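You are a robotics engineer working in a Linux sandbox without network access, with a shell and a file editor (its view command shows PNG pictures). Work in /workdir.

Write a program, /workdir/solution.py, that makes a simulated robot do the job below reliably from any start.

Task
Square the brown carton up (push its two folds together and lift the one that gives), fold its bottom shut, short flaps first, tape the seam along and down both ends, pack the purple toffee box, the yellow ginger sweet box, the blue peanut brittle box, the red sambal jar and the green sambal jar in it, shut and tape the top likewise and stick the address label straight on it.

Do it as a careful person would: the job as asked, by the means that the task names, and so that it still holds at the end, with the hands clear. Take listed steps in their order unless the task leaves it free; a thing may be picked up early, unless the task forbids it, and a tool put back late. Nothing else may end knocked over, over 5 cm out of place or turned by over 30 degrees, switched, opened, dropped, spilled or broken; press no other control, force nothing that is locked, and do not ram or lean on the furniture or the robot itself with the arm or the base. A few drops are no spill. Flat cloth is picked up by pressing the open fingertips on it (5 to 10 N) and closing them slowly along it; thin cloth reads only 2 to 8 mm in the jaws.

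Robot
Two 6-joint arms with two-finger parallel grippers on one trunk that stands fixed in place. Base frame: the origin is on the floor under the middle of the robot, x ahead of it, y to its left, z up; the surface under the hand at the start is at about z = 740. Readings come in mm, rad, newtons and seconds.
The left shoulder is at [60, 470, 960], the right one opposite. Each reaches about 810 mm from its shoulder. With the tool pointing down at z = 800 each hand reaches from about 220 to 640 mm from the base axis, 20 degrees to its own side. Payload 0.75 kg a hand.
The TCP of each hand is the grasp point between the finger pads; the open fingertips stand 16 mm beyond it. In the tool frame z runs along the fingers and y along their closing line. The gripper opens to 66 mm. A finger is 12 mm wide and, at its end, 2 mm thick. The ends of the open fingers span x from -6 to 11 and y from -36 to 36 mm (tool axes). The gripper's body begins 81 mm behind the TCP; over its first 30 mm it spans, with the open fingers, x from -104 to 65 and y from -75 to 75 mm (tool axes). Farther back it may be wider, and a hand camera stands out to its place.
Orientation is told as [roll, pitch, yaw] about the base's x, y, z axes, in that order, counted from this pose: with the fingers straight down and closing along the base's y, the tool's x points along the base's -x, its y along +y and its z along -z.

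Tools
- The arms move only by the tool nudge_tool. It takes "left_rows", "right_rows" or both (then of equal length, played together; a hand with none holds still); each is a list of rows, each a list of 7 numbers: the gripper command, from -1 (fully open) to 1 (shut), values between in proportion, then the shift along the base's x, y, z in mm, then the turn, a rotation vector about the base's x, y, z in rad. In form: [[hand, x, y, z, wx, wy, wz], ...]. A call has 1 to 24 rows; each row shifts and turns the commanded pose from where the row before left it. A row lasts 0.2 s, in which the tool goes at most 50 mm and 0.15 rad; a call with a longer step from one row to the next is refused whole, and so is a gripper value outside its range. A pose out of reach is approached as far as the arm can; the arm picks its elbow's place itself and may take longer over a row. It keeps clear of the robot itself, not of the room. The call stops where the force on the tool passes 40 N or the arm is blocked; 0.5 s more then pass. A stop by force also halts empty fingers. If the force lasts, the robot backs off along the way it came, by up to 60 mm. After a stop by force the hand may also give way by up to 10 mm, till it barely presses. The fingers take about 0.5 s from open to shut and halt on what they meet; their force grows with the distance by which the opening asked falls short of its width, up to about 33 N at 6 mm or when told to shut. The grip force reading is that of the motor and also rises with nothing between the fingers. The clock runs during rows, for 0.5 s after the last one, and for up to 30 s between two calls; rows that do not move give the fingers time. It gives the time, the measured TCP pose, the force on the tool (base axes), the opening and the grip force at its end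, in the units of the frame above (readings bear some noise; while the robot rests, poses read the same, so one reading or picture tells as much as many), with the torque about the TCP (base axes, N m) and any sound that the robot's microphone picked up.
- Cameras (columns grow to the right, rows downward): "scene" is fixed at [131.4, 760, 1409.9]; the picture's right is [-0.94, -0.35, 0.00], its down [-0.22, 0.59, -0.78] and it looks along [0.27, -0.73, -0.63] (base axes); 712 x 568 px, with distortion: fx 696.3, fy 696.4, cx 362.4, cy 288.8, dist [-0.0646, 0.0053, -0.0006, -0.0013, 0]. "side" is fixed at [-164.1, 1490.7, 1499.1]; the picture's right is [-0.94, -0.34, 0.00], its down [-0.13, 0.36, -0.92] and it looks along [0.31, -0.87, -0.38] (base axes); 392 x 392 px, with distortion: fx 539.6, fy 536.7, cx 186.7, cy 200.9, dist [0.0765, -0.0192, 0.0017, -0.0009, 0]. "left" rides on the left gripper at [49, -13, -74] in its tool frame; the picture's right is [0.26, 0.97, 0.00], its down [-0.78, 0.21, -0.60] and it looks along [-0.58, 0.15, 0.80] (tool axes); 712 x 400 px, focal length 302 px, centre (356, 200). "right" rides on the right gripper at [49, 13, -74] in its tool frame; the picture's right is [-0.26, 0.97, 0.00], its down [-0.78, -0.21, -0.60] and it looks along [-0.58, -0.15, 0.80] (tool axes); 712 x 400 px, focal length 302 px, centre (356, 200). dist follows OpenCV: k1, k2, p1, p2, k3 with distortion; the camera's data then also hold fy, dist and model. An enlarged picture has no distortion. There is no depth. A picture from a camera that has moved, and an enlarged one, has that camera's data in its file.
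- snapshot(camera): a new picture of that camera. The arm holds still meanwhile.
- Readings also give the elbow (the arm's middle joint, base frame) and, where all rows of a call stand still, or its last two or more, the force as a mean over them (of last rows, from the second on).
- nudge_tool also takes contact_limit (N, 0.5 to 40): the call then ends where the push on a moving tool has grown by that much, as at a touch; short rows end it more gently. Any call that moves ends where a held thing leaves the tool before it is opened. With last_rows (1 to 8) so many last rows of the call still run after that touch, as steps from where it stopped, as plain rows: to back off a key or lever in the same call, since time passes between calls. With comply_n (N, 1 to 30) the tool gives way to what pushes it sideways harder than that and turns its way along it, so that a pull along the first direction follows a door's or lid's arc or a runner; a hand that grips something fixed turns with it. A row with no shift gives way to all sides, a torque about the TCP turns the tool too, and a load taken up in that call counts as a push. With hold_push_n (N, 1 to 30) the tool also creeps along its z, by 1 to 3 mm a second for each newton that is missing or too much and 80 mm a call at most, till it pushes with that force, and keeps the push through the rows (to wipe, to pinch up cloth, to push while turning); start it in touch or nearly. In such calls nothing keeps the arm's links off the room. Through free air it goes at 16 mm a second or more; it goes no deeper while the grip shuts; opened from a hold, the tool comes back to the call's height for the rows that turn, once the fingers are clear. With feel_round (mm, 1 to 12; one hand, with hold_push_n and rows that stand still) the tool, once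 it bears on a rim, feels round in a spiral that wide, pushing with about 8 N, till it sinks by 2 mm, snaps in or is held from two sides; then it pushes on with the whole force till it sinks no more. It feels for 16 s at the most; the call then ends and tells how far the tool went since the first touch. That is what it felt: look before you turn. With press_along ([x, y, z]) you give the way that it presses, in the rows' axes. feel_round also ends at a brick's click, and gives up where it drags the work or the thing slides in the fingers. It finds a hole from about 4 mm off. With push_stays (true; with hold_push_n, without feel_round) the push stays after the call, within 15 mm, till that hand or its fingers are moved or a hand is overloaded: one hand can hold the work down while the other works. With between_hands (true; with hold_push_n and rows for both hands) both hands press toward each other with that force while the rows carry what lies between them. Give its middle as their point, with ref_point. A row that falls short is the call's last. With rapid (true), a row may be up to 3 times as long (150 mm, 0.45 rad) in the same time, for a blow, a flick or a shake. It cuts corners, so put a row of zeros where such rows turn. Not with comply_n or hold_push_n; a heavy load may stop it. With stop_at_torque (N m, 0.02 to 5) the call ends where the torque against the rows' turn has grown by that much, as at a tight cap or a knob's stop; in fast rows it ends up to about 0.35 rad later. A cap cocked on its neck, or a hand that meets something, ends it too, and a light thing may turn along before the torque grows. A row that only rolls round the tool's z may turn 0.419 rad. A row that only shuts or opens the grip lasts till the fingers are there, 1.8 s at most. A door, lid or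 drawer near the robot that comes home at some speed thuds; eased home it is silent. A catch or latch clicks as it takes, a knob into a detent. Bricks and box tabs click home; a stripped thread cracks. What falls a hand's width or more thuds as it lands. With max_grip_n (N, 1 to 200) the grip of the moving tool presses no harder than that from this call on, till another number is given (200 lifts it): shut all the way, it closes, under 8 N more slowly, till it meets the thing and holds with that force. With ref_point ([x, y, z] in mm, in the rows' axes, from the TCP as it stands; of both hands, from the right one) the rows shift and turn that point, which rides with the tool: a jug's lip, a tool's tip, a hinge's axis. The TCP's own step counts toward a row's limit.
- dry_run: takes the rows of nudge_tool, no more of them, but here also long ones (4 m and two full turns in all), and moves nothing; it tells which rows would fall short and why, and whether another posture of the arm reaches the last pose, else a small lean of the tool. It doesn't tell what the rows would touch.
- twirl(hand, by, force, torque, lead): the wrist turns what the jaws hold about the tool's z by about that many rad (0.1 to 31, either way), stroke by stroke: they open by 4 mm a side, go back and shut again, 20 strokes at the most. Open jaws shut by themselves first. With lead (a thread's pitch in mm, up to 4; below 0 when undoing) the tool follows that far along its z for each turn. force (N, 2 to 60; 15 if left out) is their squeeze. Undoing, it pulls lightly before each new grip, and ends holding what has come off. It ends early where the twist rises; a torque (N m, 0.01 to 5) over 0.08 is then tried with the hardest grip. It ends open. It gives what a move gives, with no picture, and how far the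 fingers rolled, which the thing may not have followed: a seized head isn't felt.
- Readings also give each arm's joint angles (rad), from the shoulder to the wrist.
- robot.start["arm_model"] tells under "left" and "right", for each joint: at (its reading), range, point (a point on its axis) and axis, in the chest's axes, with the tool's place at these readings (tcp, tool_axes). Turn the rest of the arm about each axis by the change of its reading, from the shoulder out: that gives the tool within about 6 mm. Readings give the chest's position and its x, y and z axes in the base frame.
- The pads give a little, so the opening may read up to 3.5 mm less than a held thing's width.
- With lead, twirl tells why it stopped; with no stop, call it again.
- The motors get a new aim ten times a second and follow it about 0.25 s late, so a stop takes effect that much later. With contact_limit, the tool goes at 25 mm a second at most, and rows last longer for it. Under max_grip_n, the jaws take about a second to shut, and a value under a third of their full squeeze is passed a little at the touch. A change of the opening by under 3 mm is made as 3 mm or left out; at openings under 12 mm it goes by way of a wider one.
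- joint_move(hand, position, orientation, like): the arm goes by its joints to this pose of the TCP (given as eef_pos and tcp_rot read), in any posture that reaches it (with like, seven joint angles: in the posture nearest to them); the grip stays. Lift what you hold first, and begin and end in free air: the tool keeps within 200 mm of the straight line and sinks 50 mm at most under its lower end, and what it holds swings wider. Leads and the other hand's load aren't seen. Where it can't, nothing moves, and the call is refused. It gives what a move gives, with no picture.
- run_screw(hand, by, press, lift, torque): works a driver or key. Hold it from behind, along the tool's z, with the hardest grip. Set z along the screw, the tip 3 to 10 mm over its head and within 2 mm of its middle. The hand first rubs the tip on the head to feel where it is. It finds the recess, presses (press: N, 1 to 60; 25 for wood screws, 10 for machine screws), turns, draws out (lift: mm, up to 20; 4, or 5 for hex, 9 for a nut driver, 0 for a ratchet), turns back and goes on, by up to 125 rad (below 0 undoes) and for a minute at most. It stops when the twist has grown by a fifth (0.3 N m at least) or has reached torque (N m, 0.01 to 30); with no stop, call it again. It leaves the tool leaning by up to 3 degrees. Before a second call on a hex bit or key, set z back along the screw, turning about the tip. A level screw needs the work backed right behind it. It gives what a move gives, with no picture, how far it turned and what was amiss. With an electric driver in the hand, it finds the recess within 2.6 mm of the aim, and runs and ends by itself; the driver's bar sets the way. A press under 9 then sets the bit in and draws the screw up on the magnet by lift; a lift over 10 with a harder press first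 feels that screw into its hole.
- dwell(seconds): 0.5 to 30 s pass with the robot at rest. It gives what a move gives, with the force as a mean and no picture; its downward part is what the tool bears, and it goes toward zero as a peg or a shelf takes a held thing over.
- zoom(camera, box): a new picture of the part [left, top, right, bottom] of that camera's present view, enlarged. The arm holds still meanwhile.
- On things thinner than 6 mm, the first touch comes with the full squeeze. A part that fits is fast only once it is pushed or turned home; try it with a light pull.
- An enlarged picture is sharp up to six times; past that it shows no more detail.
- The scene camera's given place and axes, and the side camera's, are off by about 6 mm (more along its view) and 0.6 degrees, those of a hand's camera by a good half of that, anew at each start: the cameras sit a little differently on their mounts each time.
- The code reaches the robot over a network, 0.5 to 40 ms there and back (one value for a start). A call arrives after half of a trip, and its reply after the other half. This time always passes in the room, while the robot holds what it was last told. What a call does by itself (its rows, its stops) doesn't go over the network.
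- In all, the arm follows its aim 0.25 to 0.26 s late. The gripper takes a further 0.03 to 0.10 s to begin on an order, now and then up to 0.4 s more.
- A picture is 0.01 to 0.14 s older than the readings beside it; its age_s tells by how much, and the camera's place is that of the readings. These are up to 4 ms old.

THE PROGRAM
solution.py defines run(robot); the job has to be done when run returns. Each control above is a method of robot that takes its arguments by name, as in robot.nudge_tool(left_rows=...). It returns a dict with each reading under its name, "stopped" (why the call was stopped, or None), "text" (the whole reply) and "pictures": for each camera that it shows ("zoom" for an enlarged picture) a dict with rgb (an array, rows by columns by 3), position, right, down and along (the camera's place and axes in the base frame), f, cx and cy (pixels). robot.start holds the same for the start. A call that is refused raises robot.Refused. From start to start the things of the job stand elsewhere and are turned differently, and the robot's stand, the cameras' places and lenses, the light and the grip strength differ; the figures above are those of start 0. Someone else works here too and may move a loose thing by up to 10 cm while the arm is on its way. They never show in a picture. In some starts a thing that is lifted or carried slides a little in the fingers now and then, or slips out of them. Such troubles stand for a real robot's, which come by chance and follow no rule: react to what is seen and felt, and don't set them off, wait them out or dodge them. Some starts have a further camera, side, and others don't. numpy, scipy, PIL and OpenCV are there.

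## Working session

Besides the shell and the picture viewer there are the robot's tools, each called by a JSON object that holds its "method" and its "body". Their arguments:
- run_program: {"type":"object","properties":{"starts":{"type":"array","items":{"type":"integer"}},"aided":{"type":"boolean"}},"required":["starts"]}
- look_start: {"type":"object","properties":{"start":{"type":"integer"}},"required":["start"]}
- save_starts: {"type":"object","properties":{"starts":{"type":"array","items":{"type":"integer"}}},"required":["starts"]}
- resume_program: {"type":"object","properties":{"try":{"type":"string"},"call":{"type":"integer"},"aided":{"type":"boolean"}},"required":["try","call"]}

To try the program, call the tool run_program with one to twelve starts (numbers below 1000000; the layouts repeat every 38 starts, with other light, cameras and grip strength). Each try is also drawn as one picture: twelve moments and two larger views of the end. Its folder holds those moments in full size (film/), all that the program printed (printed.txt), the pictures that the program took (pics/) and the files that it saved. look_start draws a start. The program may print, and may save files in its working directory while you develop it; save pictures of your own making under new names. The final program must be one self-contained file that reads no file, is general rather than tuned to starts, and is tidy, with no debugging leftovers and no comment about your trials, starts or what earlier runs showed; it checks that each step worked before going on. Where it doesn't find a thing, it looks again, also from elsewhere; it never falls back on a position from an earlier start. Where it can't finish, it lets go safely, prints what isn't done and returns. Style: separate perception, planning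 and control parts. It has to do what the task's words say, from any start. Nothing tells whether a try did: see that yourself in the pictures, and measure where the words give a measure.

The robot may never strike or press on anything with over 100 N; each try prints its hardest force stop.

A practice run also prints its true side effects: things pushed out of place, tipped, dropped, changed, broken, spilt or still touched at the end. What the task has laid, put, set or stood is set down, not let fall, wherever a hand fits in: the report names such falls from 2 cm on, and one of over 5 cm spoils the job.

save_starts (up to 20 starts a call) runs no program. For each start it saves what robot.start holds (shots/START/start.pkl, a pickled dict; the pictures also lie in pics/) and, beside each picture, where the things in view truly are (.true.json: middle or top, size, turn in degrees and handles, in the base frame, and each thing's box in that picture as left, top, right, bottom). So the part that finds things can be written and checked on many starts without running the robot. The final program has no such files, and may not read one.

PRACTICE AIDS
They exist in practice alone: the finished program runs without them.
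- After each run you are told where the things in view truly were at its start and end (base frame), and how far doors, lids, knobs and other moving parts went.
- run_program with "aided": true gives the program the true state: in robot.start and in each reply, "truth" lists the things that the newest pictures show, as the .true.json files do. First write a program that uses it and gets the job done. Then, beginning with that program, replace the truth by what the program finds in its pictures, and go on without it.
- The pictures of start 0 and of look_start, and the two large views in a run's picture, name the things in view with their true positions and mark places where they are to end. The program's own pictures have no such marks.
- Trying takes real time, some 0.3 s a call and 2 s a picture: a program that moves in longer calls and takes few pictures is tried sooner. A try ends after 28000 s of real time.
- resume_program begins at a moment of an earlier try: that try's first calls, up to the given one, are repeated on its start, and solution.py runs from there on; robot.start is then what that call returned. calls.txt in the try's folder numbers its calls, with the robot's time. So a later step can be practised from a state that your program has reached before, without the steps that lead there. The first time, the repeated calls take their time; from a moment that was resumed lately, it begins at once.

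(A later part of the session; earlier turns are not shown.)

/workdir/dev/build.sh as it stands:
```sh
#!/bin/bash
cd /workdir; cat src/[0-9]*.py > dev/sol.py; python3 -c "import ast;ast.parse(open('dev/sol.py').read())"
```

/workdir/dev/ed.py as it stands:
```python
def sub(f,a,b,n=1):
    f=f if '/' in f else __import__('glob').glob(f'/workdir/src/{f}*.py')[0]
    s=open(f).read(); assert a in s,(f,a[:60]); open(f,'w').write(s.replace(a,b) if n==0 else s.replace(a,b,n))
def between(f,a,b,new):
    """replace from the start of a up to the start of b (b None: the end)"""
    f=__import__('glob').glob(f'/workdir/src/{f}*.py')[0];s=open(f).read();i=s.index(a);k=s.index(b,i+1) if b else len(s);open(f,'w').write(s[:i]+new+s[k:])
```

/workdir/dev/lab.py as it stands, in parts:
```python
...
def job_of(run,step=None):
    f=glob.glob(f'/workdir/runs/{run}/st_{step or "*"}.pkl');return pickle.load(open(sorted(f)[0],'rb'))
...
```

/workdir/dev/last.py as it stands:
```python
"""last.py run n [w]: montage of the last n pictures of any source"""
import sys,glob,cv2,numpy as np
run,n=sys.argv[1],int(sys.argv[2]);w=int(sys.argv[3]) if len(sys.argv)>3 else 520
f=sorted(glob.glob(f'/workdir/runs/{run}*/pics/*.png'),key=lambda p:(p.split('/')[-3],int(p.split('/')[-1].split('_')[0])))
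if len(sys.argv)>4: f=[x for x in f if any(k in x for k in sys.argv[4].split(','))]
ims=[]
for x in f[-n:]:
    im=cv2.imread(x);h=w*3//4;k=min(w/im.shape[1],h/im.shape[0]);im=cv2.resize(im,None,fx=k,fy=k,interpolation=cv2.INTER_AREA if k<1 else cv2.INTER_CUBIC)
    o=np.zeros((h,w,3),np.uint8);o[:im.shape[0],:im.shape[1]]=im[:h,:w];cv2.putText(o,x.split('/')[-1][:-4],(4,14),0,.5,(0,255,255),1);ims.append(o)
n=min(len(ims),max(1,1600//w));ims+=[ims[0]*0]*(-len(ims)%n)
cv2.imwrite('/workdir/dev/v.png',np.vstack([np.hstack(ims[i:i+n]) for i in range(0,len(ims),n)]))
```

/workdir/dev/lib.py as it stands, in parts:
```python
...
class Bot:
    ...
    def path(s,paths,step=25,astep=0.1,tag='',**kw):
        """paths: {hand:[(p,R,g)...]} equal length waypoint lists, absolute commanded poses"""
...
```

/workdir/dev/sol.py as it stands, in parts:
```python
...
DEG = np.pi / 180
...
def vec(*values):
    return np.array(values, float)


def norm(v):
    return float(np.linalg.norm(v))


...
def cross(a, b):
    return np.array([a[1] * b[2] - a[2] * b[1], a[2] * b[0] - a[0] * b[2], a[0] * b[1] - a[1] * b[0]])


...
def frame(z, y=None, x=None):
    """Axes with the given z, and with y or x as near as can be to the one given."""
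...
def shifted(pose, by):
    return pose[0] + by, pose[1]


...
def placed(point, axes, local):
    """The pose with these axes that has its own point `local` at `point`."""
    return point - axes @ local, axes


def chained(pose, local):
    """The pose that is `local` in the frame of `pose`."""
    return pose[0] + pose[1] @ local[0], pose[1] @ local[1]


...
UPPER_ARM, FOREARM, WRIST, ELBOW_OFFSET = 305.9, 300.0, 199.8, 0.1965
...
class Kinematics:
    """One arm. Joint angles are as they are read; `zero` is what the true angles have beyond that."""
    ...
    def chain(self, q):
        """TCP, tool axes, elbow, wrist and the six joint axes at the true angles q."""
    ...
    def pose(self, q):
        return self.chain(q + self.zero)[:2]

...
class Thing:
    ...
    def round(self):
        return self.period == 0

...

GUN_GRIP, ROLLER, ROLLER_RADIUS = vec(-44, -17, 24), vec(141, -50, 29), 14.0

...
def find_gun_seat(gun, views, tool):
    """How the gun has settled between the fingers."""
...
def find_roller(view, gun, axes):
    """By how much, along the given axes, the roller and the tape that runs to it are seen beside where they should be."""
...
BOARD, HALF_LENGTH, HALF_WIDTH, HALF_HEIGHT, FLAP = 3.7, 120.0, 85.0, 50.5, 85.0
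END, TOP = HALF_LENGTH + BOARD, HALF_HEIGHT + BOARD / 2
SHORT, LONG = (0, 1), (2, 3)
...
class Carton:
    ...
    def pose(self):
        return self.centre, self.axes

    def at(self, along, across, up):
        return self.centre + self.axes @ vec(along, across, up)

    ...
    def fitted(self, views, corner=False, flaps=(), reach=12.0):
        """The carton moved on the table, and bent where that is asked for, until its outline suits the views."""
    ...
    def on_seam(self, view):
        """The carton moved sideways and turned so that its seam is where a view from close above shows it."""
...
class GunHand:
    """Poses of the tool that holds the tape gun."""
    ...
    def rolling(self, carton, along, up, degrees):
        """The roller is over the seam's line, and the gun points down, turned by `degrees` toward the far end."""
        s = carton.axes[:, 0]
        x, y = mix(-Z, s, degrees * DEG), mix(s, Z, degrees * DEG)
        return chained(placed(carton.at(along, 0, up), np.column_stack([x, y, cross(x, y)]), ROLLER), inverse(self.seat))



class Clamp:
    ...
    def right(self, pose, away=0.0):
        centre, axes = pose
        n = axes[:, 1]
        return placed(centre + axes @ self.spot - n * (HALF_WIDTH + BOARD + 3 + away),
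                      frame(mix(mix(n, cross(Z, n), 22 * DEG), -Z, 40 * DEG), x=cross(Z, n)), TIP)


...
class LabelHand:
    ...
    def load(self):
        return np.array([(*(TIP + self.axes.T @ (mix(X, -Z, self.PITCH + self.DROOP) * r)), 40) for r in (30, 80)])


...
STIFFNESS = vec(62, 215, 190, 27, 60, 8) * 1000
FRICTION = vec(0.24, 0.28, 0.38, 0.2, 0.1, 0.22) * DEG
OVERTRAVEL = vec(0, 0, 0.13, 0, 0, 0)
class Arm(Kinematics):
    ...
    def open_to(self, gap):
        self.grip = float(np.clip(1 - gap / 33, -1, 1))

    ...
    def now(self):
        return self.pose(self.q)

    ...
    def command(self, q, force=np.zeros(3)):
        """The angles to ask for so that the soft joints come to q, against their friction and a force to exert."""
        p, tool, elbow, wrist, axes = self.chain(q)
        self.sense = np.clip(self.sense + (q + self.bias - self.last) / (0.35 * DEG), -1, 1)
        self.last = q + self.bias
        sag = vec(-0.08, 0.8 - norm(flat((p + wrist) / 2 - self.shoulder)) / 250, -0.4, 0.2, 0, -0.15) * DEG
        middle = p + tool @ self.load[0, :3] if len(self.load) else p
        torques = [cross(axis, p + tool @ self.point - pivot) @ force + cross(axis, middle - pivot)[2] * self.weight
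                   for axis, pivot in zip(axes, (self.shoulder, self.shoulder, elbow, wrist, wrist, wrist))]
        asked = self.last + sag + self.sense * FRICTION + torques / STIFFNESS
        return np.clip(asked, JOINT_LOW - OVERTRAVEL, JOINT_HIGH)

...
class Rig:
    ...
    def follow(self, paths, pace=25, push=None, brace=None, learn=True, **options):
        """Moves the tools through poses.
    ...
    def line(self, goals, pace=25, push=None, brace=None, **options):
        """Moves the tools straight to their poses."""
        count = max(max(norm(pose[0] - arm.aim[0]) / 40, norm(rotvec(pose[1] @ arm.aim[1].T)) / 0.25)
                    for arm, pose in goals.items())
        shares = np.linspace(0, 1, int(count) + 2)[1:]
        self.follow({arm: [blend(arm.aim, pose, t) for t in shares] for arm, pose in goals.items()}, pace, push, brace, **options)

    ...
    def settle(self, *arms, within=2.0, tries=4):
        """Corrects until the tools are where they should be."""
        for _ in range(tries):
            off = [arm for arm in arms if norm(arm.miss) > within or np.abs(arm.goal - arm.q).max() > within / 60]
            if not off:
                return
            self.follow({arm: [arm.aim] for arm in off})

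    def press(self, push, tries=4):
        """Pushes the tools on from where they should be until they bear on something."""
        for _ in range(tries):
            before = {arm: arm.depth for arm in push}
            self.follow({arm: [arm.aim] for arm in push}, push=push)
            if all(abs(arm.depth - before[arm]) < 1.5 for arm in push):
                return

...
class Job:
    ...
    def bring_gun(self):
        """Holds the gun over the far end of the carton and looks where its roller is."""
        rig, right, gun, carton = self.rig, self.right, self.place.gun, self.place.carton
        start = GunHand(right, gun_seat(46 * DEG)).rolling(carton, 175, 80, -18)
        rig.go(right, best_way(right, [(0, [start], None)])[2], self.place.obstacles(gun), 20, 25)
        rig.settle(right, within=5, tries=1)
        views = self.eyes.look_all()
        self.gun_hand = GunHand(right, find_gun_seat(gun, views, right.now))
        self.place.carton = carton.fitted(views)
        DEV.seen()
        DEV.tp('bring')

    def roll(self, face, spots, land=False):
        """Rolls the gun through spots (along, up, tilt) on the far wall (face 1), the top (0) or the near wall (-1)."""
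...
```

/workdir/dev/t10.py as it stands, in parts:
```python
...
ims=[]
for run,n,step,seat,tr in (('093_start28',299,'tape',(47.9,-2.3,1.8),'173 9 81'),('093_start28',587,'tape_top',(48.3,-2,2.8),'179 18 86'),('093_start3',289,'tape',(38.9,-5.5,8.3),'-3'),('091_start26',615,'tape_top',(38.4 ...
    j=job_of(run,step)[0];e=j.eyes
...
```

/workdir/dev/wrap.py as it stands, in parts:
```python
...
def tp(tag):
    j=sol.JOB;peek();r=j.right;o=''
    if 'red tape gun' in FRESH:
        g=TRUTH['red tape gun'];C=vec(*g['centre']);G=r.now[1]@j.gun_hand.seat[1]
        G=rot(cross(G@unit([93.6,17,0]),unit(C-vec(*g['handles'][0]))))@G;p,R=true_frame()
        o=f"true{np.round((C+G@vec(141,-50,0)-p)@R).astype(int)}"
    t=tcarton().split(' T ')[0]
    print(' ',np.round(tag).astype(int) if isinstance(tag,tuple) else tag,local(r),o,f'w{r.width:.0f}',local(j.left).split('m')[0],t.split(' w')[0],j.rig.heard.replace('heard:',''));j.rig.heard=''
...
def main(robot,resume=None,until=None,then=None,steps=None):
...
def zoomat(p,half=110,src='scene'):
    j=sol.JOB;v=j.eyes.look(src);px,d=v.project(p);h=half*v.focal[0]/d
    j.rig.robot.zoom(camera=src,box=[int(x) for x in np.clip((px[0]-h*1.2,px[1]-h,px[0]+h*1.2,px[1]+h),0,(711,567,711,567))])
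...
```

```bash
cd /workdir; cat dev/ed.py; python3 - <<'E'
import sys;sys.path.insert(0,'dev')
from ed import *
sub('22','vec(141, -50, 29), 14.0','vec(141, -50, 29), 12.0')
sub('24','END, TOP = HALF_LENGTH + BOARD, HALF_HEIGHT + BOARD / 2','END, TOP = HALF_LENGTH + BOARD, HALF_HEIGHT + 2.5')
sub('56','''        self.gun_hand = GunHand(right, find_gun_seat(gun, views, right.now))
        self.place.carton = carton.fitted(views)
''','''        seat = find_gun_seat(gun, views, right.now)
        carton = self.place.carton = carton.fitted(views).on_seam(views[1])
        aside = find_roller(views[1], chained(right.now, seat), carton.axes[:, 1:])[0]
        self.gun_hand = GunHand(right, shifted(seat, right.now[1].T @ carton.axes[:, 1] * aside))
''')
E
cat >> dev/wrap.py <<'E'
def wallzoom(k=-1):
    c=sol.JOB.place.carton;zoomat(c.at(110*k,0,35),70)
E
bash dev/build.sh
cat > solution.py <<'F'
import sys,os;sys.path.insert(0,'/workdir/dev')
from wrap import *
def run(robot):
    s=os.getcwd().split('_')[-1]
    main(robot,resume=f'093_{s}:shut_bottom',steps=['take_gun','bring_gun'])
F
```

```text
def sub(f,a,b,n=1):
    f=f if '/' in f else __import__('glob').glob(f'/workdir/src/{f}*.py')[0]
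    s=open(f).read(); assert a in s,(f,a[:60]); open(f,'w').write(s.replace(a,b) if n==0 else s.replace(a,b,n))
def between(f,a,b,new):
    """replace from the start of a up to the start of b (b None: the end)"""
    f=__import__('glob').glob(f'/workdir/src/{f}*.py')[0];s=open(f).read();i=s.index(a);k=s.index(b,i+1) if b else len(s);open(f,'w').write(s[:i]+new+s[k:])
```

{"method": "resume_program", "body": {"try": "093_start3", "call": 253, "aided": true}}

```text
start 3: the program ran to its end; ended at 347 s after 14 calls; force stops 0; side effects: paket back bottom is still touched; paket front bottom is still touched; paket gun is still touched; picture: runs/094_start3/film.png
truly, at the start (base frame, mm): brown carton middle [414.0, -7.0, 742.0], turned -85.0 degrees; purple toffee box middle [335.0, 192.0, 756.0], turned -92.0 degrees; brown carton inside top [370.0, -11.0, 828.0], turned -85.0 degrees; yellow ginger sweet box middle [447.0, 317.0, 755.0], turned -151.0 degrees; blue peanut brittle box middle [524.0, 213.0, 757.0], turned 12.0 degrees; red sambal jar middle [260.0, 163.0, 770.0], turned -19.0 degrees; green sambal jar middle [258.0, 315.0, 770.0], turned 127.0 degrees; address label middle [623.0, -304.0, 815.0], turned -113.0 degrees; brown carton front bottom flap middle [321.0, -16.0, 742.0], turned to 0.0 degrees (shut 90.0, open 0.0); brown carton left bottom flap middle [321.0, 20.0, 749.0], turned to 0.0 degrees (shut 90.0, open 0.0); brown carton back bottom flap middle [337.0, -185.0, 752.0], turned to 0.0 degrees (shut 90.0, open 0.0); brown carton left wall middle [411.0, 28.0, 749.0], turned to 2.0 degrees (shut 90.0, open 0.0); brown carton back wall middle [430.0, -176.0, 752.0], turned to 178.0 degrees (shut 90.0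, open 0.0); brown carton right bottom flap middle [344.0, -219.0, 745.0], turned to -0.0 degrees (shut 90.0, open 0.0); brown carton right wall middle [433.0, -211.0, 745.0], turned to 2.0 degrees (shut 90.0, open 0.0); brown carton front top flap middle [507.0, 2.0, 742.0], turned to 0.0 degrees (shut 90.0, open 0.0)
truly, at the end (base frame, mm): brown carton middle [334.0, -144.0, 878.0], turned -36.0 degrees; purple toffee box middle [356.0, 494.0, 756.0], turned 1.0 degrees; brown carton inside top [384.0, -73.0, 922.0], turned -36.0 degrees; yellow ginger sweet box middle [452.0, 404.0, 755.0], turned -179.0 degrees; blue peanut brittle box middle [525.0, 494.0, 757.0], turned 0.0 degrees; red sambal jar middle [285.0, 403.0, 770.0], turned 94.0 degrees; green sambal jar middle [224.0, 272.0, 770.0], turned 128.0 degrees; address label middle [623.0, -304.0, 815.0], turned -113.0 degrees; brown carton left bottom flap middle [322.0, -30.0, 924.0], turned to 90.0 degrees (shut 90.0, open 0.0); red tape gun middle [595.0, -230.0, 1079.0], turned 149.0 degrees; brown carton front bottom flap middle [359.0, -109.0, 928.0], turned to 90.1 degrees (shut 90.0, open 0.0); brown carton back bottom flap middle [414.0, -41.0, 928.0], turned to 90.3 degrees (shut 90.0, open 0.0); brown carton left wall middle [288.0, -4.0, 876.0], turned to 88.3 degrees (shut 90.0, open 0.0); brown carton back wall middle [440.0, -6.0, 878.0], turned to 91.7 degrees (shut 90.0, open 0.0); brown carton right bottom flap middle [451.0, -120.0, 925.0], turned to 90.1 degrees (shut 90.0, open 0.0); brown carton left top flap middle [289.0, -4.0, 786.0], turned to -0.0 degrees (shut 90.0, open 0.0)
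truly, parts that move: brown carton front bottom flap turns from 90 (shut) to 0 (open) degrees: 0 at the start, -0.5 to 90.3 on the way, 90.1 at the end; brown carton left bottom flap turns from 90 (shut) to 0 (open) degrees: 0 at the start, 0 to 140.4 on the way, 90 at the end; brown carton back bottom flap turns from 90 (shut) to 0 (open) degrees: 0 at the start, -1.8 to 90.3 on the way, 90.3 at the end; brown carton left wall turns from 90 (shut) to 0 (open) degrees: 2 at the start, 2 to 135 on the way, 88.3 at the end; brown carton back wall turns from 90 (shut) to 0 (open) degrees: 178 at the start, 45 to 178 on the way, 91.7 at the end; brown carton right bottom flap turns from 90 (shut) to 0 (open) degrees: -0 at the start, -0 to 147.6 on the way, 90.1 at the end; brown carton right wall turns from 90 (shut) to 0 (open) degrees: 2 at the start, 2 to 135 on the way, 87.8 at the end; brown carton front top flap turns from 90 (shut) to 0 (open) degrees: 0 at the start, 0 to 3.4 on the way, 3.4 at the end
```

```bash
cd /workdir; cat runs/094*/log.txt | cut -c1-150
```

```text
   gun 21.8 [-1.6 -0.8 -0.4]
== take_gun call 260 sim 338 real 18 T[335, -144, 878] -36/90 w88,88~ B 90 90 90 90 T -0 0~ 3~ 0~
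   seat 38.13 [-5.6  9.2] 50441.0 0.98
   seam -0.5 0.0 0.45
   roller [12.5  5.6] 1912.0 0.98
   M[385 -75 876] yaw-36 cor90 up[90 90 90 90] lo[0 0 0 0] sh0.00 | T[334, -144, 878] -36/90 w88,88~ B 90 90 90 90 T -0 0~ 3~ 0~
  bring R[176  -8  77]m[-1  1 -1]F[-3 -4 -6] true[172  -6  81] w22 L[-59   2  54] T[334, -144, 878] -36/90 
== bring_gun call 267 sim 347 real 37 T[334, -144, 878] -36/90 w88,88~ B 90 90 90 90 T -0 0~ 3~ 0~
```

```bash
cd /workdir; python3 - <<'E'
import sys;sys.path.insert(0,'dev')
from ed import *
between('56','    def roll(',None,'''    def roll(self, face, spots, newtons):
        """Rolls the gun through spots (along, up, tilt) on the far wall (face 1), the top (0) or the near wall (-1)."""
        right, carton = self.right, self.place.carton
        into = -carton.axes[:, 0] * face if face else -Z
        right.depth = 7.0 if face else 2.0
        self.rig.follow({right: [self.gun_hand.rolling(carton, *spot) for spot in spots]}, 6, {right: (into, newtons)}, learn=False)
        DEV.tp(spots[-1])
        DEV.wallzoom() if spots[-1][0] < -50 else 0
        return (right.where - carton.centre) @ carton.axes

    def lay_tape(self):
        """Rolls tape up the far wall, along the seam and down the near wall, and tears it off."""
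        rig, left, right, carton, hand = self.rig, self.left, self.right, self.place.carton, self.gun_hand
        s, n = carton.axes[:, 0], carton.axes[:, 1]
        wall, over = END + ROLLER_RADIUS, TOP + ROLLER_RADIUS

        def on_top(*stops):
            return [(along, over, np.interp(along, (-112, 25, 110), (44, 12, -4))) for along in stops]

        rig.line({right: hand.rolling(carton, wall + 14, -8, -18)}, 15)
        rig.settle(right, within=3, tries=2)
        DEV.tp('start')
        self.roll(1, [(wall, -8, -18)], 2.5)
        self.roll(1, [(wall, 20, -18)], 2.5)
        self.roll(1, [(wall, 45, -18), (wall, TOP + 4, -16)], 2.5)
        for more in (2, 7, 12):
            if self.roll(1, [(wall, over + more, -10)], 1.5)[0] < END - 3:
                break
        self.roll(0, on_top(END - 10), 4)
        self.roll(0, on_top(80, 45), 4)
        anchor = placed(carton.at(-45, 60, TOP), frame(-Z - n * 0.85 + s * 0.25, y=n), vec(2.5, 0, 16))
        rig.follow({left: [left.aim]})
        rig.line({left: shifted(left.aim, Z * 25)}, 10)
        left.open_to(0)
        rig.line({left: shifted(anchor, Z * 12)})
        rig.line({left: anchor}, 10)
        rig.press({left: (-Z, 12)}, 2)
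        DEV.tp('left on')
        self.roll(0, on_top(10, -30, -75), 4)
        self.roll(0, on_top(-112), 4)
        for along in (-126, -132, -138, -144, -150):
            if self.roll(0, [(along, over, 48)], 4)[2] < TOP + 1:
                break
        for up in (44, 30, 15, -5):
            self.roll(-1, [(-wall, up, 50)], 2.5)
        rig.follow({right: [hand.rolling(carton, *spot) for spot in ((-155, 0, 48), (-185, 8, 35), (-215, 25, 22), (-235, 55, 12), (-240, 110, 10))]}, 10)
        DEV.tp('off')
        DEV.wallzoom()
        rig.line({left: shifted(left.aim, Z * 60 + n * 30)}, 15)

''')
E
bash dev/build.sh
cat > solution.py <<'F'
import sys,os;sys.path.insert(0,'/workdir/dev')
from wrap import *
def run(robot):
    s=os.getcwd().split('_')[-1]
    main(robot,resume=f'094_{s}:bring_gun',steps=['lay_tape'])
F
```

```text
(no output)
```

{"method": "resume_program", "body": {"try": "094_start3", "call": 267, "aided": true}}

```text
start 3: the program ran to its end; ended at 403 s after 73 calls; force stops 0; side effects: paket gun is still touched; picture: runs/095_start3/film.png
truly, at the start (base frame, mm): brown carton middle [414.0, -7.0, 742.0], turned -85.0 degrees; purple toffee box middle [335.0, 192.0, 756.0], turned -92.0 degrees; brown carton inside top [370.0, -11.0, 828.0], turned -85.0 degrees; yellow ginger sweet box middle [447.0, 317.0, 755.0], turned -151.0 degrees; blue peanut brittle box middle [524.0, 213.0, 757.0], turned 12.0 degrees; red sambal jar middle [260.0, 163.0, 770.0], turned -19.0 degrees; green sambal jar middle [258.0, 315.0, 770.0], turned 127.0 degrees; address label middle [623.0, -304.0, 815.0], turned -113.0 degrees; brown carton front bottom flap middle [321.0, -16.0, 742.0], turned to 0.0 degrees (shut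 90.0, open 0.0); brown carton left bottom flap middle [321.0, 20.0, 749.0], turned to 0.0 degrees (shut 90.0, open 0.0); brown carton back bottom flap middle [337.0, -185.0, 752.0], turned to 0.0 degrees (shut 90.0, open 0.0); brown carton left wall middle [411.0, 28.0, 749.0], turned to 2.0 degrees (shut 90.0, open 0.0); brown carton back wall middle [430.0, -176.0, 752.0], turned to 178.0 degrees (shut 90.0, open 0.0); brown carton right bottom flap middle [344.0, -219.0, 745.0], turned to -0.0 degrees (shut 90.0, open 0.0); brown carton right wall middle [433.0, -211.0, 745.0], turned to 2.0 degrees (shut 90.0, open 0.0); brown carton front top flap middle [507.0, 2.0, 742.0], turned to 0.0 degrees (shut 90.0, open 0.0)
truly, at the end (base frame, mm): brown carton middle [334.0, -134.0, 876.0], turned -36.0 degrees; purple toffee box middle [356.0, 494.0, 756.0], turned 1.0 degrees; brown carton inside top [385.0, -64.0, 921.0], turned -36.0 degrees; yellow ginger sweet box middle [452.0, 404.0, 755.0], turned -179.0 degrees; blue peanut brittle box middle [525.0, 494.0, 757.0], turned 0.0 degrees; red sambal jar middle [285.0, 403.0, 770.0], turned 94.0 degrees; green sambal jar middle [224.0, 272.0, 770.0], turned 128.0 degrees; address label middle [623.0, -304.0, 815.0], turned -113.0 degrees; red tape gun middle [196.0, 42.0, 1138.0], turned -12.0 degrees; brown carton back bottom flap middle [414.0, -31.0, 927.0], turned to 90.3 degrees (shut 90.0, open 0.0); brown carton left bottom flap middle [322.0, -20.0, 923.0], turned to 90.0 degrees (shut 90.0, open 0.0); brown carton back wall middle [439.0, 4.0, 876.0], turned to 91.6 degrees (shut 90.0, open 0.0); brown carton front bottom flap middle [359.0, -99.0, 927.0], turned to 90.2 degrees (shut 90.0, open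 0.0); brown carton left wall middle [288.0, 6.0, 876.0], turned to 88.4 degrees (shut 90.0, open 0.0); brown carton right bottom flap middle [451.0, -110.0, 923.0], turned to 90.0 degrees (shut 90.0, open 0.0); brown carton back top flap middle [438.0, 3.0, 783.0], turned to 1.5 degrees (shut 90.0, open 0.0)
truly, parts that move: brown carton front bottom flap turns from 90 (shut) to 0 (open) degrees: 0 at the start, 0 to 90.3 on the way, 90.2 at the end; brown carton left bottom flap turns from 90 (shut) to 0 (open) degrees: 0 at the start, 0 to 90.1 on the way, 90 at the end; brown carton back bottom flap turns from 90 (shut) to 0 (open) degrees: 0 at the start, 0 to 90.3 on the way, 90.3 at the end; brown carton left wall turns from 90 (shut) to 0 (open) degrees: 2 at the start, 2 to 88.4 on the way, 88.4 at the end; brown carton back wall turns from 90 (shut) to 0 (open) degrees: 178 at the start, 91.6 to 178 on the way, 91.6 at the end; brown carton right bottom flap turns from 90 (shut) to 0 (open) degrees: -0 at the start, -0 to 90.1 on the way, 90 at the end; brown carton right wall turns from 90 (shut) to 0 (open) degrees: 2 at the start, 2 to 2 on the way, 2 at the end; brown carton front top flap turns from 90 (shut) to 0 (open) degrees: 0 at the start, 0 to 3.4 on the way, 3.4 at the end
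```

```bash
cd /workdir; cat runs/095*/log.txt | cut -c1-150; python3 dev/last.py 095 12 400 zoom
```

```text
  start R[147  -2 -11]m[2 2 3]F[ 0  2 -5] true[144   2  -9] w22 L[-59   2  54] T[334, -144, 878] -36/90 
  [136  -8 -18] R[134   0  -3]m[ 2  0 -5]F[ 7  2 -2] true[139   4  -3] w22 L[-59   1  54] T[332, -144, 877] -36/90 
  [136  20 -18] R[130   0  23]m[ 6  0 -3]F[ 5  1 -6] true[138   4  21] w22 L[-60   0  54] T[331, -145, 877] -36/90  rip
  [136  57 -16] R[106   4  65]m[30 -4 -8]F[ 0  1 -6] true[107   9  67] w22 L[-60   0  54] T[330, -145, 876] -36/90  rip
  [136  67 -10] R[117   4  72]m[19 -4 -5]F[ 3  2 -3] true[121   8  74] w22 L[-60   0  54] T[330, -145, 876] -36/90 
  [114  65  -4] R[130  -7  57]m[-17   7   8]F[ 3  3 -1] true[132   0  59] w22 L[-60   0  54] T[330, -145, 876] -36/90 
  [45 65  8] R[55 -3 63]m[-10   3   2]F[1 3 0] true[57  1 66] w22 L[-61  -1  54] T[330, -145, 876] -36/90  rip, rip
  left on R[55 -3 64]m[-10   3   1]F[ 0  2 -1] true[54 -3 66] w22 L[-46  60  53] T[332, -143, 876] -36/90 
  [291]  heard: snap
  [-75  65  35] R[-75  -3  64]m[0 3 1]F[ 1 -3 -5] true[-77  -3  66] w22 L[-46  60  53] T[332, -142, 876] -36/90  rip snap
  [-112   65   44] R[-115   -2   65]m[3 2 0]F[ 2 -3 -3] true[-114   -2   67] w22 L[-46  60  52] T[332, -142, 876] -36/90 
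  [-126   65   48] R[-129   -3   62]m[3 3 3]F[ 3 -4 -6] true[-130   -3   64] w22 L[-46  61  52] T[332, -142, 876] -36/90 
  [-132   65   48] R[-135   -2   64]m[3 2 1]F[ 2 -3 -5] true[-135   -2   66] w22 L[-46  61  52] T[332, -142, 876] -36/90 
  [-138   65   48] R[-141   -2   64]m[3 2 1]F[ 2 -2 -5] true[-142   -2   65] w22 L[-46  61  52] T[332, -142, 876] -36/90 
  [-144   65   48] R[-147   -2   64]m[3 2 1]F[ 2 -3 -4] true[-148   -3   65] w22 L[-46  61  52] T[332, -142, 876] -36/90 
  [-150   65   48] R[-154   -2   63]m[4 2 2]F[ 3 -2 -4] true[-156   -3   63] w22 L[-46  61  52] T[332, -142, 876] -36/90 
  [-136   44   50] R[-106    8   65]m[-30  -8 -21]F[-2  4 -3] true[-107    7   66] w22 L[-46  62  52] T[332, -142, 876] -36/90  rip
  [-136   30   50] R[-102   11   64]m[-34 -11 -34]F[-2  1  2] true[-102   10   66] w22 L[-45  62  53] T[332, -142, 876] -36/90 
  [-136   15   50] R[-102   15   60]m[-34 -15 -45]F[-2  0  4] true[-100   14   65] w22 L[-45  62  53] T[332, -142, 876] -36/90  rip
  [-136   -5   50] R[-101   17   44]m[-35 -17 -49]F[-2  2  7] true[-87  15  66] w24 L[-45  62  53] T[332, -142, 876] -36/90 
  off R[-234    3  116]m[-6 -3 -6]F[ 0 -1 -5] true[-249   -9  115] w22 L[-46  62  52] T[332, -142, 876] -36/90  rip, snap
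== lay_tape call 340 sim 403 real 137 T[334, -134, 876] -36/90 w88,88~ B 90 90 90 90 T -0~ 0~ 3~ 2
```

View /workdir/dev/v.png

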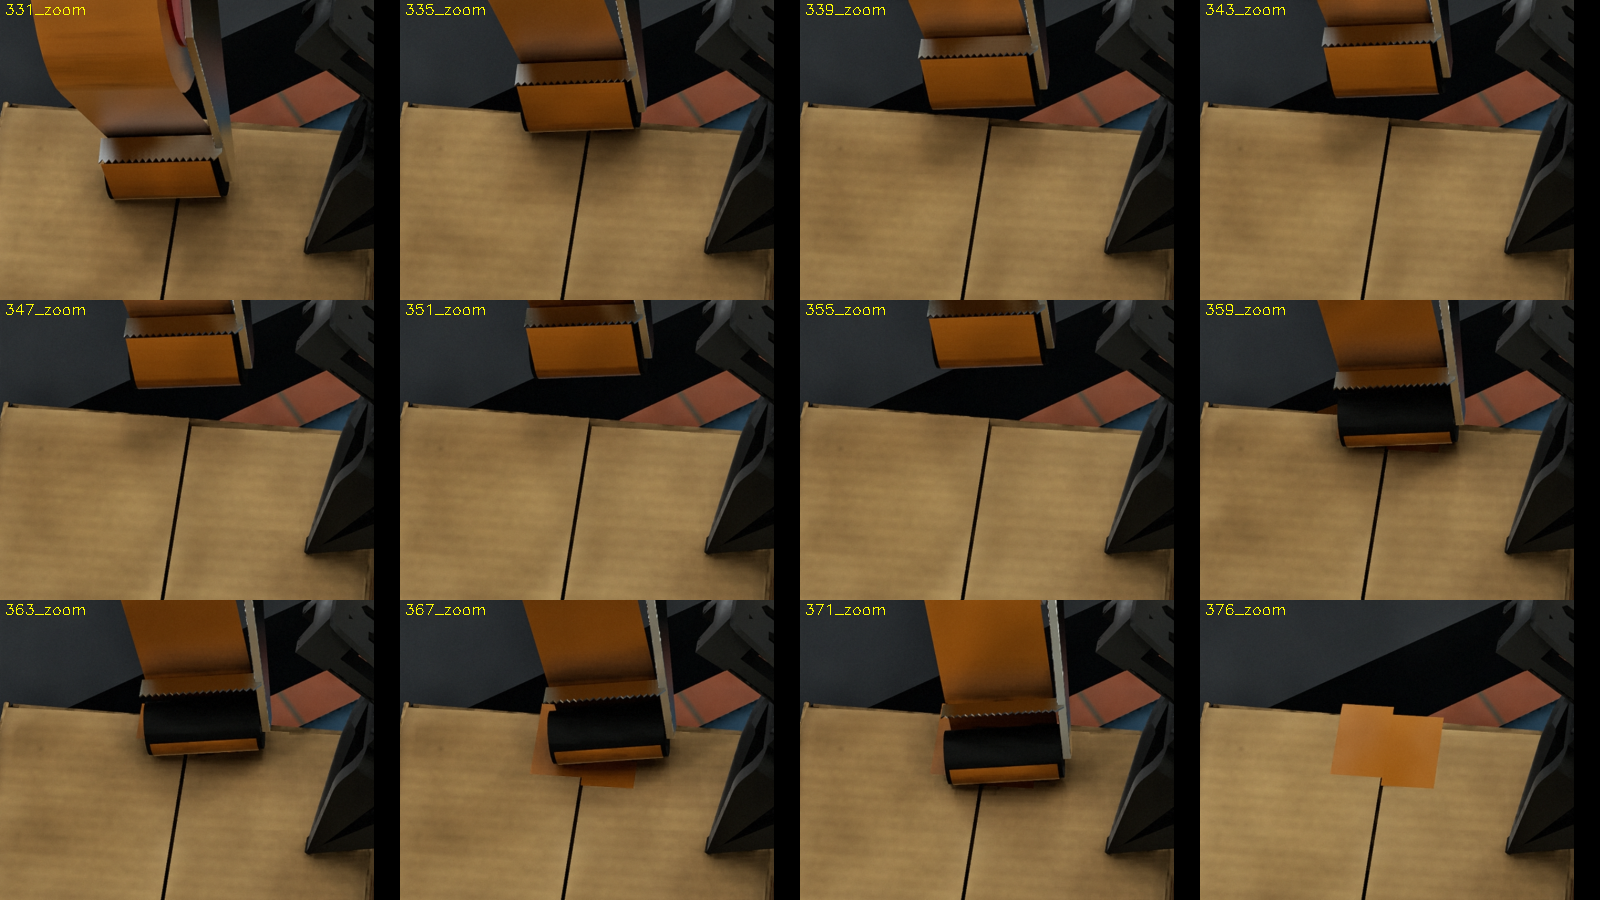

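```bash
cd /workdir/dev; cat > t11.py <<'E'
from lab import *
j=job_of('095_start3','lay_tape')[0];R=[r for r in pickle.load(open('/workdir/runs/095_start3/rec.pkl','rb')) if r[0]=='right']
a=j.right;c=j.place.carton;print('bias',a.bias/DEG)
last=None
for _,sent,q,F,T in R:
    if last is not None and np.abs(sent-last).max()<1e-6: continue
    last=sent
    a.bias=np.zeros(6);a.last=q;a.sense=np.zeros(6);m=a.command(q)-q
    pos=lambda q:(lambda p:(p[0]+p[1]@a.point-c.centre)@c.axes)(a.pose(q))
    comp=[(pos(a.command(q,d))-pos(q+m))@c.axes.T@d for d in (c.axes[:,0],c.axes[:,1],Z)]
    print(pos(q).round(),(q/DEG).round(),'res',(sent-q-m)/DEG,'=',(pos(sent-m)-pos(q)).round(),'F',(F@c.axes).round(),'c',np.array(comp))
E
python3 t11.py
```

```text
bias [-0.1 -0.1 -0.6  0.1  0.1  0.2]
[147.   1. -16.] [ 11.  22.  81.  59.  56. -57.] res [ 0.2 -0.6  0.3 -0.6 -0.3 -0.2] = [ 1. -1.  1.] F [ 3.  3. -5.] c [8.9 3.1 4.3]
[149.   1. -12.] [ 11.  21.  81.  58.  56. -57.] res [ 0.2 -0.6 -0.2 -1.   0.   0.1] = [ 3. -2.  3.] F [ 1.  2. -4.] c [8.9 3.1 4.3]
[147.  -2. -11.] [ 11.  21.  81.  58.  56. -56.] res [ 0.1 -0.8 -0.2 -0.8 -0.2 -0.2] = [ 5. -0.  5.] F [ 0.  2. -5.] c [8.9 3.1 4.2]
[134.   0.  -3.] [ 12.  18.  85.  59.  54. -56.] res [ 2.1 -0.4  0.4  0.1  0.4  1.3] = [-25.   3.   3.] F [ 7.  2. -2.] c [8.9 2.9 4.3]
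[130.  -0.  23.] [ 12.  17.  81.  56.  57. -51.] res [ 2.  -0.6 -0.5 -0.3  0.5  1.2] = [-19.   5.   9.] F [ 5.  1. -6.] c [8.9 2.8 4.4]
[106.   4.  65.] [ 15.  14.  77.  53.  60. -44.] res [ 0.3 -0.4 -0.8 -1.2 -0.1  0.1] = [5. 1. 5.] F [ 0.  1. -6.] c [9.1 2.6 4.4]
[117.   4.  72.] [ 17.  11.  78.  47.  56. -43.] res [ 0.5 -0.6  0.2 -1.2 -0.2  0.5] = [-0. -2.  1.] F [ 3.  2. -3.] c [9.8 2.6 3.9]
[130.  -7.  57.] [ 22.   6.  85.  38.  49. -44.] res [ 1.  -0.2  0.2 -0.9  0.3  0.3] = [-8. -2. -2.] F [ 3.  3. -1.] c [10.1  2.7  3.3]
[55. -3. 63.] [ 42.  -4.  95.   8.  37. -18.] res [ 0.5  0.   0.4 -0.1  0.4  0.4] = [-6. -4. -5.] F [ 1.  3. -0.] c [10.2  2.3  3. ]
[-28.  -4.  64.] [ 70.  -3.  97. -39.  44.  26.] res [ 0.4  1.2 -0.9 -0.2  0.4  1.1] = [-5.  3. -4.] F [ 2. -2. -6.] c [9.9 2.1 3.2]
[-75.  -3.  64.] [ 84.   5.  91. -54.  57.  37.] res [ 0.3  1.1 -0.9  0.5 -0.   0.7] = [-9.  2. -6.] F [ 1. -3. -5.] c [9.1 2.3 3.8]
[-115.   -2.   65.] [ 92.  14.  84. -61.  67.  39.] res [ 0.2  1.2 -0.9  0.8  0.1  1.1] = [-9.  0. -9.] F [ 2. -3. -3.] c [8.2 2.6 4.5]
[-129.   -3.   62.] [ 96.  19.  80. -63.  71.  39.] res [ 0.1  1.  -0.9  0.9 -0.3  0.5] = [-8.  1. -8.] F [ 3. -4. -6.] c [7.8 2.7 4.7]
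[-135.   -2.   64.] [ 96.  20.  78. -63.  72.  39.] res [ 0.2  1.  -0.7  1.  -0.3  0.6] = [ -9.  -0. -10.] F [ 2. -3. -5.] c [7.8 2.7 4.8]
[-141.   -2.   64.] [ 97.  21.  77. -63.  72.  39.] res [ 0.1  1.  -0.7  1.1 -0.3  0.5] = [ -8.  -1. -10.] F [ 2. -2. -5.] c [7.8 2.7 4.8]
[-147.   -2.   64.] [ 97.  21.  76. -63.  73.  38.] res [ 0.1  1.  -0.8  1.3 -0.3  0.4] = [ -9.  -1. -11.] F [ 2. -3. -4.] c [7.8 2.7 4.8]
[-154.   -2.   63.] [ 98.  22.  74. -63.  74.  38.] res [ 0.1  1.1 -0.9  1.2 -0.1  0.2] = [ -8.  -1. -10.] F [ 3. -2. -4.] c [7.8 2.7 4.7]
[-106.    8.   65.] [ 95.  22.  81. -69.  72.  38.] res [-0.2 -0.3  0.1  1.1 -0.2  0.8] = [-2. -2. -5.] F [-2.  4. -3.] c [7.2 2.6 5.4]
[-102.   11.   64.] [ 95.  22.  82. -70.  71.  39.] res [-0.2  1.   0.3  2.1 -0.4  2.1] = [ -6.  -6. -23.] F [-2.  1.  2.] c [7.2 2.5 5.5]
[-102.   15.   60.] [ 95.  22.  83. -72.  71.  41.] res [-0.3  1.7  0.4  2.9 -0.5  2.4] = [ -6. -10. -34.] F [-2.  0.  4.] c [7.2 2.5 5.6]
[-101.   17.   44.] [ 95.  23.  86. -74.  69.  44.] res [-0.3  2.   0.1  3.6 -0.4  2.9] = [ -7. -12. -39.] F [-2.  2.  7.] c [7.1 2.6 5.6]
[-233.    5.   98.] [ 88.  10.  73. -37.  60.  39.] res [-0.4 -0.1 -0.9  0.7  0.1 -0. ] = [-2.  2.  6.] F [ 1. -0. -6.] c [10.6  2.9  3.1]
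[-234.    3.  116.] [ 88.  10.  69. -35.  63.  36.] res [-0.4  0.2 -1.4  0.8  0.4 -0.1] = [-3.  2.  5.] F [-0. -1. -5.] c [10.6  2.9  3.1]
```

```bash
cd /workdir/dev; cat > t12.py <<'E'
from lab import *
np.set_printoptions(precision=2)
def feats(k,q):
    p,tool,el,wr,ax=k.chain(q);piv=(k.shoulder,k.shoulder,el,wr,wr,wr)
    return np.array([[cross(a,wr-o)[2]/300,cross(a,tool[:,2])[2],cross(a,tool[:,0])[2],1] for a,o in zip(ax,piv)])
for run in ('093_start28','093_start3','093_start20','093_start0'):
  R0=pickle.load(open(f'/workdir/runs/{run}/rec.pkl','rb'))
  for side in SIDES:
    k=Kinematics(side);R=[r for r in R0 if r[0]==side];D=[]
    for a,b in zip(R,R[1:]):
        if np.abs(a[1]-b[1]).max()<1e-6 or norm(b[3])>5 or b[3][2]<-3.5: continue
        d=b[2]-a[2];D.append((np.c_[feats(k,b[2]),np.sign(d)],(b[1]-b[2])/DEG,np.abs(d)>0.01))
    A,Y,M=(np.array(x) for x in zip(*D));o=f'{run[4:]} {side[0]} {len(D)}'
    for j in range(1,6):
        use=[0,1,3,4] if j<3 else [1,2,3,4] if j<5 else [2,3,4];a,y=A[M[:,j],j][:,use],Y[M[:,j],j];w=np.ones(len(y))
        for _ in range(20):
            x=np.linalg.solve(a.T@(a*w[:,None])+0.05*np.eye(len(use)),a.T@(w*y));r=y-a@x;w=1/(1+(r/0.3)**2)
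        o+=f' |{j+1} {x} {np.median(np.abs(r))*1.5:.2f}'
    print(o.replace('  ',' '))
E
python3 t12.py
```

```text
start28 l 166 |2 [ 0.69 -0.03 -0.16 0.65] 0.31 |3 [ 0.3  0.33 -0.17 0.51] 0.33 |4 [ 0.71 -0.22 -0.  0.18] 0.26 |5 [ 0.33 -0.21 -0.  0.14] 0.35 |6 [-0.06 0.16 0.34] 0.30
start28 r 108 |2 [0.87 0.16 0.35 0.64] 0.28 |3 [ 0.32 0.18 -0.15 0.49] 0.23 |4 [ 0.83 0.06 -0.02 0.25] 0.35 |5 [ 0.65 -0.16 -0.01 0.11] 0.29 |6 [-0.38 -0.08 0.32] 0.37
start3 l 160 |2 [ 0.69 -0.09 -0.05 0.68] 0.25 |3 [ 0.57 0.24 -0.2  0.49] 0.23 |4 [ 0.57 -0.02 0.02 0.16] 0.21 |5 [ 0.29 -0.03 0.14 0.16] 0.24 |6 [0.01 0.05 0.35] 0.21
start3 r 84 |2 [0.59 0.24 0.02 0.64] 0.31 |3 [ 0.74 0.13 -0.07 0.51] 0.22 |4 [0.61 0.  0.05 0.19] 0.42 |5 [ 0.29 0.07 -0.07 0.14] 0.28 |6 [0.02 0.  0.21] 0.39
start20 l 40 |2 [ 0.69 0.1 -0.02 0.64] 0.13 |3 [ 0.44 0.02 -0.15 0.54] 0.18 |4 [ 0.47 -0.07 0.08 0.26] 0.11 |5 [ 0.33 -0.01 0.04 0.19] 0.19 |6 [-0.16 0.09 0.38] 0.14
start20 r 17 |2 [ 0.79 -0.18 0.32 0.67] 0.14 |3 [ 0.09 0.29 -0.43 0.6 ] 0.11 |4 [ 0.79 -0.11 -0.2  0.18] 0.12 |5 [ 0.16 -0.2  0.05 0.18] 0.18 |6 [0.03 0.04 0.35] 0.16
start0 l 43 |2 [ 0.59 0.38 -0.21 0.68] 0.32 |3 [-0.59 -0.36 -1.03 0.56] 0.44 |4 [ 0.62 0.07 -0.12 0.11] 0.18 |5 [ 0.81 -0.01 0.04 0.08] 0.23 |6 [-0.09 0.03 0.14] 0.24
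start0 r 14 |2 [0.76 0.32 0.3 0.76] 0.20 |3 [ 0.83 -0.24 0.05 0.66] 0.13 |4 [ 0.9 -0.08 -0.14 0.22] 0.18 |5 [-0.13 -0.34 0.19 0.19] 0.18 |6 [-0.16 0.15 0.26] 0.16
```

```bash
cd /workdir/dev; cat > t12.py <<'E'
from lab import *
np.set_printoptions(precision=2)
def feats(k,q):
    p,tool,el,wr,ax=k.chain(q);piv=(k.shoulder,k.shoulder,el,wr,wr,wr)
    return np.array([[cross(a,wr-o)[2]/300,cross(a,tool[:,2])[2],cross(a,tool[:,0])[2],1] for a,o in zip(ax,piv)])
D=[]
for f in glob.glob('/workdir/runs/093*/rec.pkl'):
  R0=pickle.load(open(f,'rb'))
  for side in SIDES:
    k=Arm(side);R=[r for r in R0 if r[0]==side]
    for a,b in zip(R,R[1:]):
        if np.abs(a[1]-b[1]).max()<1e-6 or norm(b[3])>5.5 or b[3][2]<-3.5: continue
        d=b[2]-a[2];k.last=b[2];k.sense=np.sign(d)
        D.append((np.c_[feats(k,b[2]),np.sign(d)],(b[1]-b[2])/DEG,np.abs(d)/DEG,(k.command(b[2])-b[2])/DEG))
A,Y,M,O=(np.array(x) for x in zip(*D))
for lo,hi in ((0.3,2),(2,8),(8,200),(0.3,200)):
    print('moved',lo,hi)
    for j in range(6):
        m=(M[:,j]>lo)&(M[:,j]<hi);use=[3,4] if j==0 else [0,1,3,4] if j<3 else [1,2,3,4] if j<5 else [2,3,4];a,y=A[m,j][:,use],Y[m,j];w=np.ones(len(y))
        for _ in range(20):
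            x=np.linalg.solve(a.T@(a*w[:,None])+0.05*np.eye(len(use)),a.T@(w*y));r=y-a@x;w=1/(1+(r/0.3)**2)
        print(j+1,m.sum(),x,f'new {np.median(np.abs(r))*1.5:.2f} old {np.median(np.abs(y-O[m,j]))*1.5:.2f}')
E
python3 t12.py
```

```text
moved 0.3 2
1 118 [-0.    0.27] new 0.15 old 0.22
2 142 [ 0.46 -0.23 -0.41  0.7 ] new 0.30 old 0.67
3 202 [ 0.44  0.1  -0.21  0.41] new 0.29 old 0.35
4 183 [ 0.74 -0.09  0.    0.05] new 0.22 old 0.37
5 106 [ 0.47 -0.   -0.01  0.06] new 0.27 old 0.37
6 170 [0.07 0.09 0.18] new 0.30 old 0.43
moved 2 8
1 170 [0.04 0.28] new 0.15 old 0.18
2 258 [ 0.59 -0.15 -0.2   0.7 ] new 0.26 old 0.58
3 246 [ 0.25  0.05 -0.33  0.45] new 0.29 old 0.36
4 142 [ 0.5  -0.06  0.01  0.15] new 0.25 old 0.33
5 290 [ 0.29 -0.03  0.01  0.11] new 0.28 old 0.31
6 142 [-0.23  0.01  0.3 ] new 0.34 old 0.43
moved 8 200
1 271 [0.01 0.19] new 0.22 old 0.26
2 390 [0.74 0.11 0.1  0.63] new 0.27 old 0.72
3 332 [ 0.52  0.12 -0.13  0.58] new 0.31 old 0.44
4 285 [ 0.62 -0.07 -0.02  0.22] new 0.25 old 0.34
5 414 [ 0.43 -0.03  0.02  0.18] new 0.29 old 0.34
6 375 [-0.06  0.07  0.35] new 0.29 old 0.42
moved 0.3 200
1 559 [0.02 0.24] new 0.19 old 0.24
2 790 [0.69 0.03 0.01 0.64] new 0.29 old 0.66
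3 780 [ 0.41  0.1  -0.22  0.5 ] new 0.33 old 0.39
4 610 [ 0.67 -0.07 -0.03  0.15] new 0.27 old 0.34
5 810 [ 0.4  -0.02  0.02  0.14] new 0.29 old 0.33
6 687 [-0.1   0.06  0.3 ] new 0.30 old 0.43
```

```bash
cd /workdir; cp -r src dev/src_before_model; sed -i 's/use=\[3,4\] if j==0 else .* else \[2,3,4\];/use=[4] if j in (0,5) else [0,4] if j<3 else [1,4];/; s/((0.3,2),(2,8),(8,200),(0.3,200))/((0.5,200),)/' dev/t12.py; cd dev; python3 t12.py; cd ..; python3 - <<'E'
import sys;sys.path.insert(0,'dev')
from ed import *
sub('40','FRICTION = vec(0.24, 0.28, 0.38, 0.2, 0.1, 0.22) * DEG','FRICTION = vec(0.23, 0.6, 0.47, 0.16, 0.13, 0.28) * DEG\nSAG = vec(0, 0.69, 0.69, 0.67, 0.4, 0) * DEG')
between('40','        self.sense = np.clip(','        return np.clip(asked','''        self.sense = np.clip(self.sense + (q + self.bias - self.last) / (0.25 * DEG), -1, 1)
        self.last = q + self.bias
        pivots = np.array([self.shoulder, self.shoulder, elbow, wrist, wrist, wrist])
        levers = np.vstack([(wrist - pivots[:3]) / FOREARM, [tool[:, 2]] * 3])
        middle = p + tool @ self.load[0, :3] if len(self.load) else p
        torques = np.cross(axes, p + tool @ self.point - pivots) @ force + np.cross(axes, middle - pivots)[:, 2] * self.weight
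        asked = self.last + SAG * np.cross(axes, levers)[:, 2] + self.sense * FRICTION + torques / STIFFNESS
''')
E
bash dev/build.sh; cd dev; python3 t12.py | cut -c1-60;  python3 t11.py | cut -c1-130
```

```text
moved 0.5 200
1 521 [0.23] new 0.20 old 0.23
2 765 [0.68 0.64] new 0.29 old 0.65
3 745 [0.68 0.49] new 0.34 old 0.39
4 561 [0.6  0.17] new 0.27 old 0.34
5 791 [0.41 0.14] new 0.29 old 0.33
6 647 [0.31] new 0.30 old 0.42
moved 0.5 200
1 521 [0.23] new 0.20 old 0.20
2 765 [0.68 0.64] new 0.29 old 0.30
3 745 [0.68 0.49] new 0.34 old 0.34
4 561 [0.6  0.17] new 0.27 old 0.28
5 791 [0.41 0.14] new 0.29 old 0.29
6 647 [0.31] new 0.30 old 0.31
bias [-0.1 -0.1 -0.6  0.1  0.1  0.2]
[147.   1. -16.] [ 11.  22.  81.  59.  56. -57.] res [ 0.2 -0.8  0.6 -0.9 -0.3 -0.4] = [ 2. -4. -0.] F [ 3.  3. -5.] c [8.9 3.1 4.
[149.   1. -12.] [ 11.  21.  81.  58.  56. -57.] res [ 0.1 -0.8  0.1 -1.3  0.1 -0. ] = [ 3. -4.  2.] F [ 1.  2. -4.] c [8.9 3.1 4.
[147.  -2. -11.] [ 11.  21.  81.  58.  56. -56.] res [-0.  -1.   0.1 -1.1 -0.2 -0.3] = [ 6. -3.  4.] F [ 0.  2. -5.] c [8.9 3.1 4.
[134.   0.  -3.] [ 12.  18.  85.  59.  54. -56.] res [ 2.1 -0.6  0.7 -0.2  0.5  1.1] = [-25.   1.   2.] F [ 7.  2. -2.] c [8.9 2.9
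[130.  -0.  23.] [ 12.  17.  81.  56.  57. -51.] res [ 1.9 -0.8 -0.3 -0.6  0.6  1.1] = [-19.   3.   7.] F [ 5.  1. -6.] c [8.9 2.8
[106.   4.  65.] [ 15.  14.  77.  53.  60. -44.] res [ 0.2 -0.6 -0.5 -1.4 -0.  -0. ] = [ 5. -2.  3.] F [ 0.  1. -6.] c [9.1 2.6 4.
[117.   4.  72.] [ 17.  11.  78.  47.  56. -43.] res [ 0.4 -0.8  0.5 -1.4 -0.   0.3] = [ 0. -5. -1.] F [ 3.  2. -3.] c [9.8 2.6 3.
[130.  -7.  57.] [ 22.   6.  85.  38.  49. -44.] res [ 0.9 -0.3  0.5 -1.   0.6  0.2] = [-8. -5. -4.] F [ 3.  3. -1.] c [10.1  2.6 
[55. -3. 63.] [ 42.  -4.  95.   8.  37. -18.] res [ 0.4 -0.1  0.7  0.1  0.7  0.3] = [-6. -7. -7.] F [ 1.  3. -0.] c [10.2  2.3  3.
[-28.  -4.  64.] [ 70.  -3.  97. -39.  44.  26.] res [ 0.3  1.1 -0.6  0.3  0.6  1. ] = [-6. -0. -7.] F [ 2. -2. -6.] c [9.9 2.  3.
[-75.  -3.  64.] [ 84.   5.  91. -54.  57.  37.] res [ 0.2  1.  -0.6  1.2  0.1  0.6] = [ -9.  -1. -10.] F [ 1. -3. -5.] c [9.1 2.3
[-115.   -2.   65.] [ 92.  14.  84. -61.  67.  39.] res [ 0.1  1.1 -0.6  1.5  0.1  1. ] = [ -9.  -3. -13.] F [ 2. -3. -3.] c [8.3 
[-129.   -3.   62.] [ 96.  19.  80. -63.  71.  39.] res [ 0.   0.9 -0.7  1.6 -0.3  0.3] = [ -8.  -2. -12.] F [ 3. -4. -6.] c [7.8 
[-135.   -2.   64.] [ 96.  20.  78. -63.  72.  39.] res [ 0.1  0.9 -0.4  1.8 -0.3  0.5] = [ -9.  -4. -14.] F [ 2. -3. -5.] c [7.8 
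[-141.   -2.   64.] [ 97.  21.  77. -63.  72.  39.] res [ 0.1  0.9 -0.4  1.9 -0.3  0.3] = [ -8.  -4. -14.] F [ 2. -2. -5.] c [7.8 
[-147.   -2.   64.] [ 97.  21.  76. -63.  73.  38.] res [ 0.   0.9 -0.5  2.1 -0.3  0.2] = [ -9.  -4. -15.] F [ 2. -3. -4.] c [7.8 
[-154.   -2.   63.] [ 98.  22.  74. -63.  74.  38.] res [ 0.   1.  -0.6  2.  -0.1  0.1] = [ -8.  -4. -14.] F [ 3. -2. -4.] c [7.8 
[-106.    8.   65.] [ 95.  22.  81. -69.  72.  38.] res [-0.3 -0.4  0.4  1.8 -0.3  0.6] = [-2. -6. -9.] F [-2.  4. -3.] c [7.2 2.5
[-102.   11.   64.] [ 95.  22.  82. -70.  71.  39.] res [-0.3  0.9  0.6  2.9 -0.4  1.9] = [ -6.  -9. -27.] F [-2.  1.  2.] c [7.2 
[-102.   15.   60.] [ 95.  22.  83. -72.  71.  41.] res [-0.4  1.6  0.7  3.7 -0.6  2.3] = [ -6. -13. -38.] F [-2.  0.  4.] c [7.2 
[-101.   17.   44.] [ 95.  23.  86. -74.  69.  44.] res [-0.4  1.9  0.4  4.3 -0.5  2.7] = [ -7. -16. -42.] F [-2.  2.  7.] c [7.1 
[-233.    5.   98.] [ 88.  10.  73. -37.  60.  39.] res [-0.4 -0.2 -0.6  1.3  0.3 -0.2] = [-2. -1.  3.] F [ 1. -0. -6.] c [10.6  2
[-234.    3.  116.] [ 88.  10.  69. -35.  63.  36.] res [-0.4  0.1 -1.1  1.3  0.6 -0.2] = [-3. -1.  3.] F [-0. -1. -5.] c [10.7  2
```

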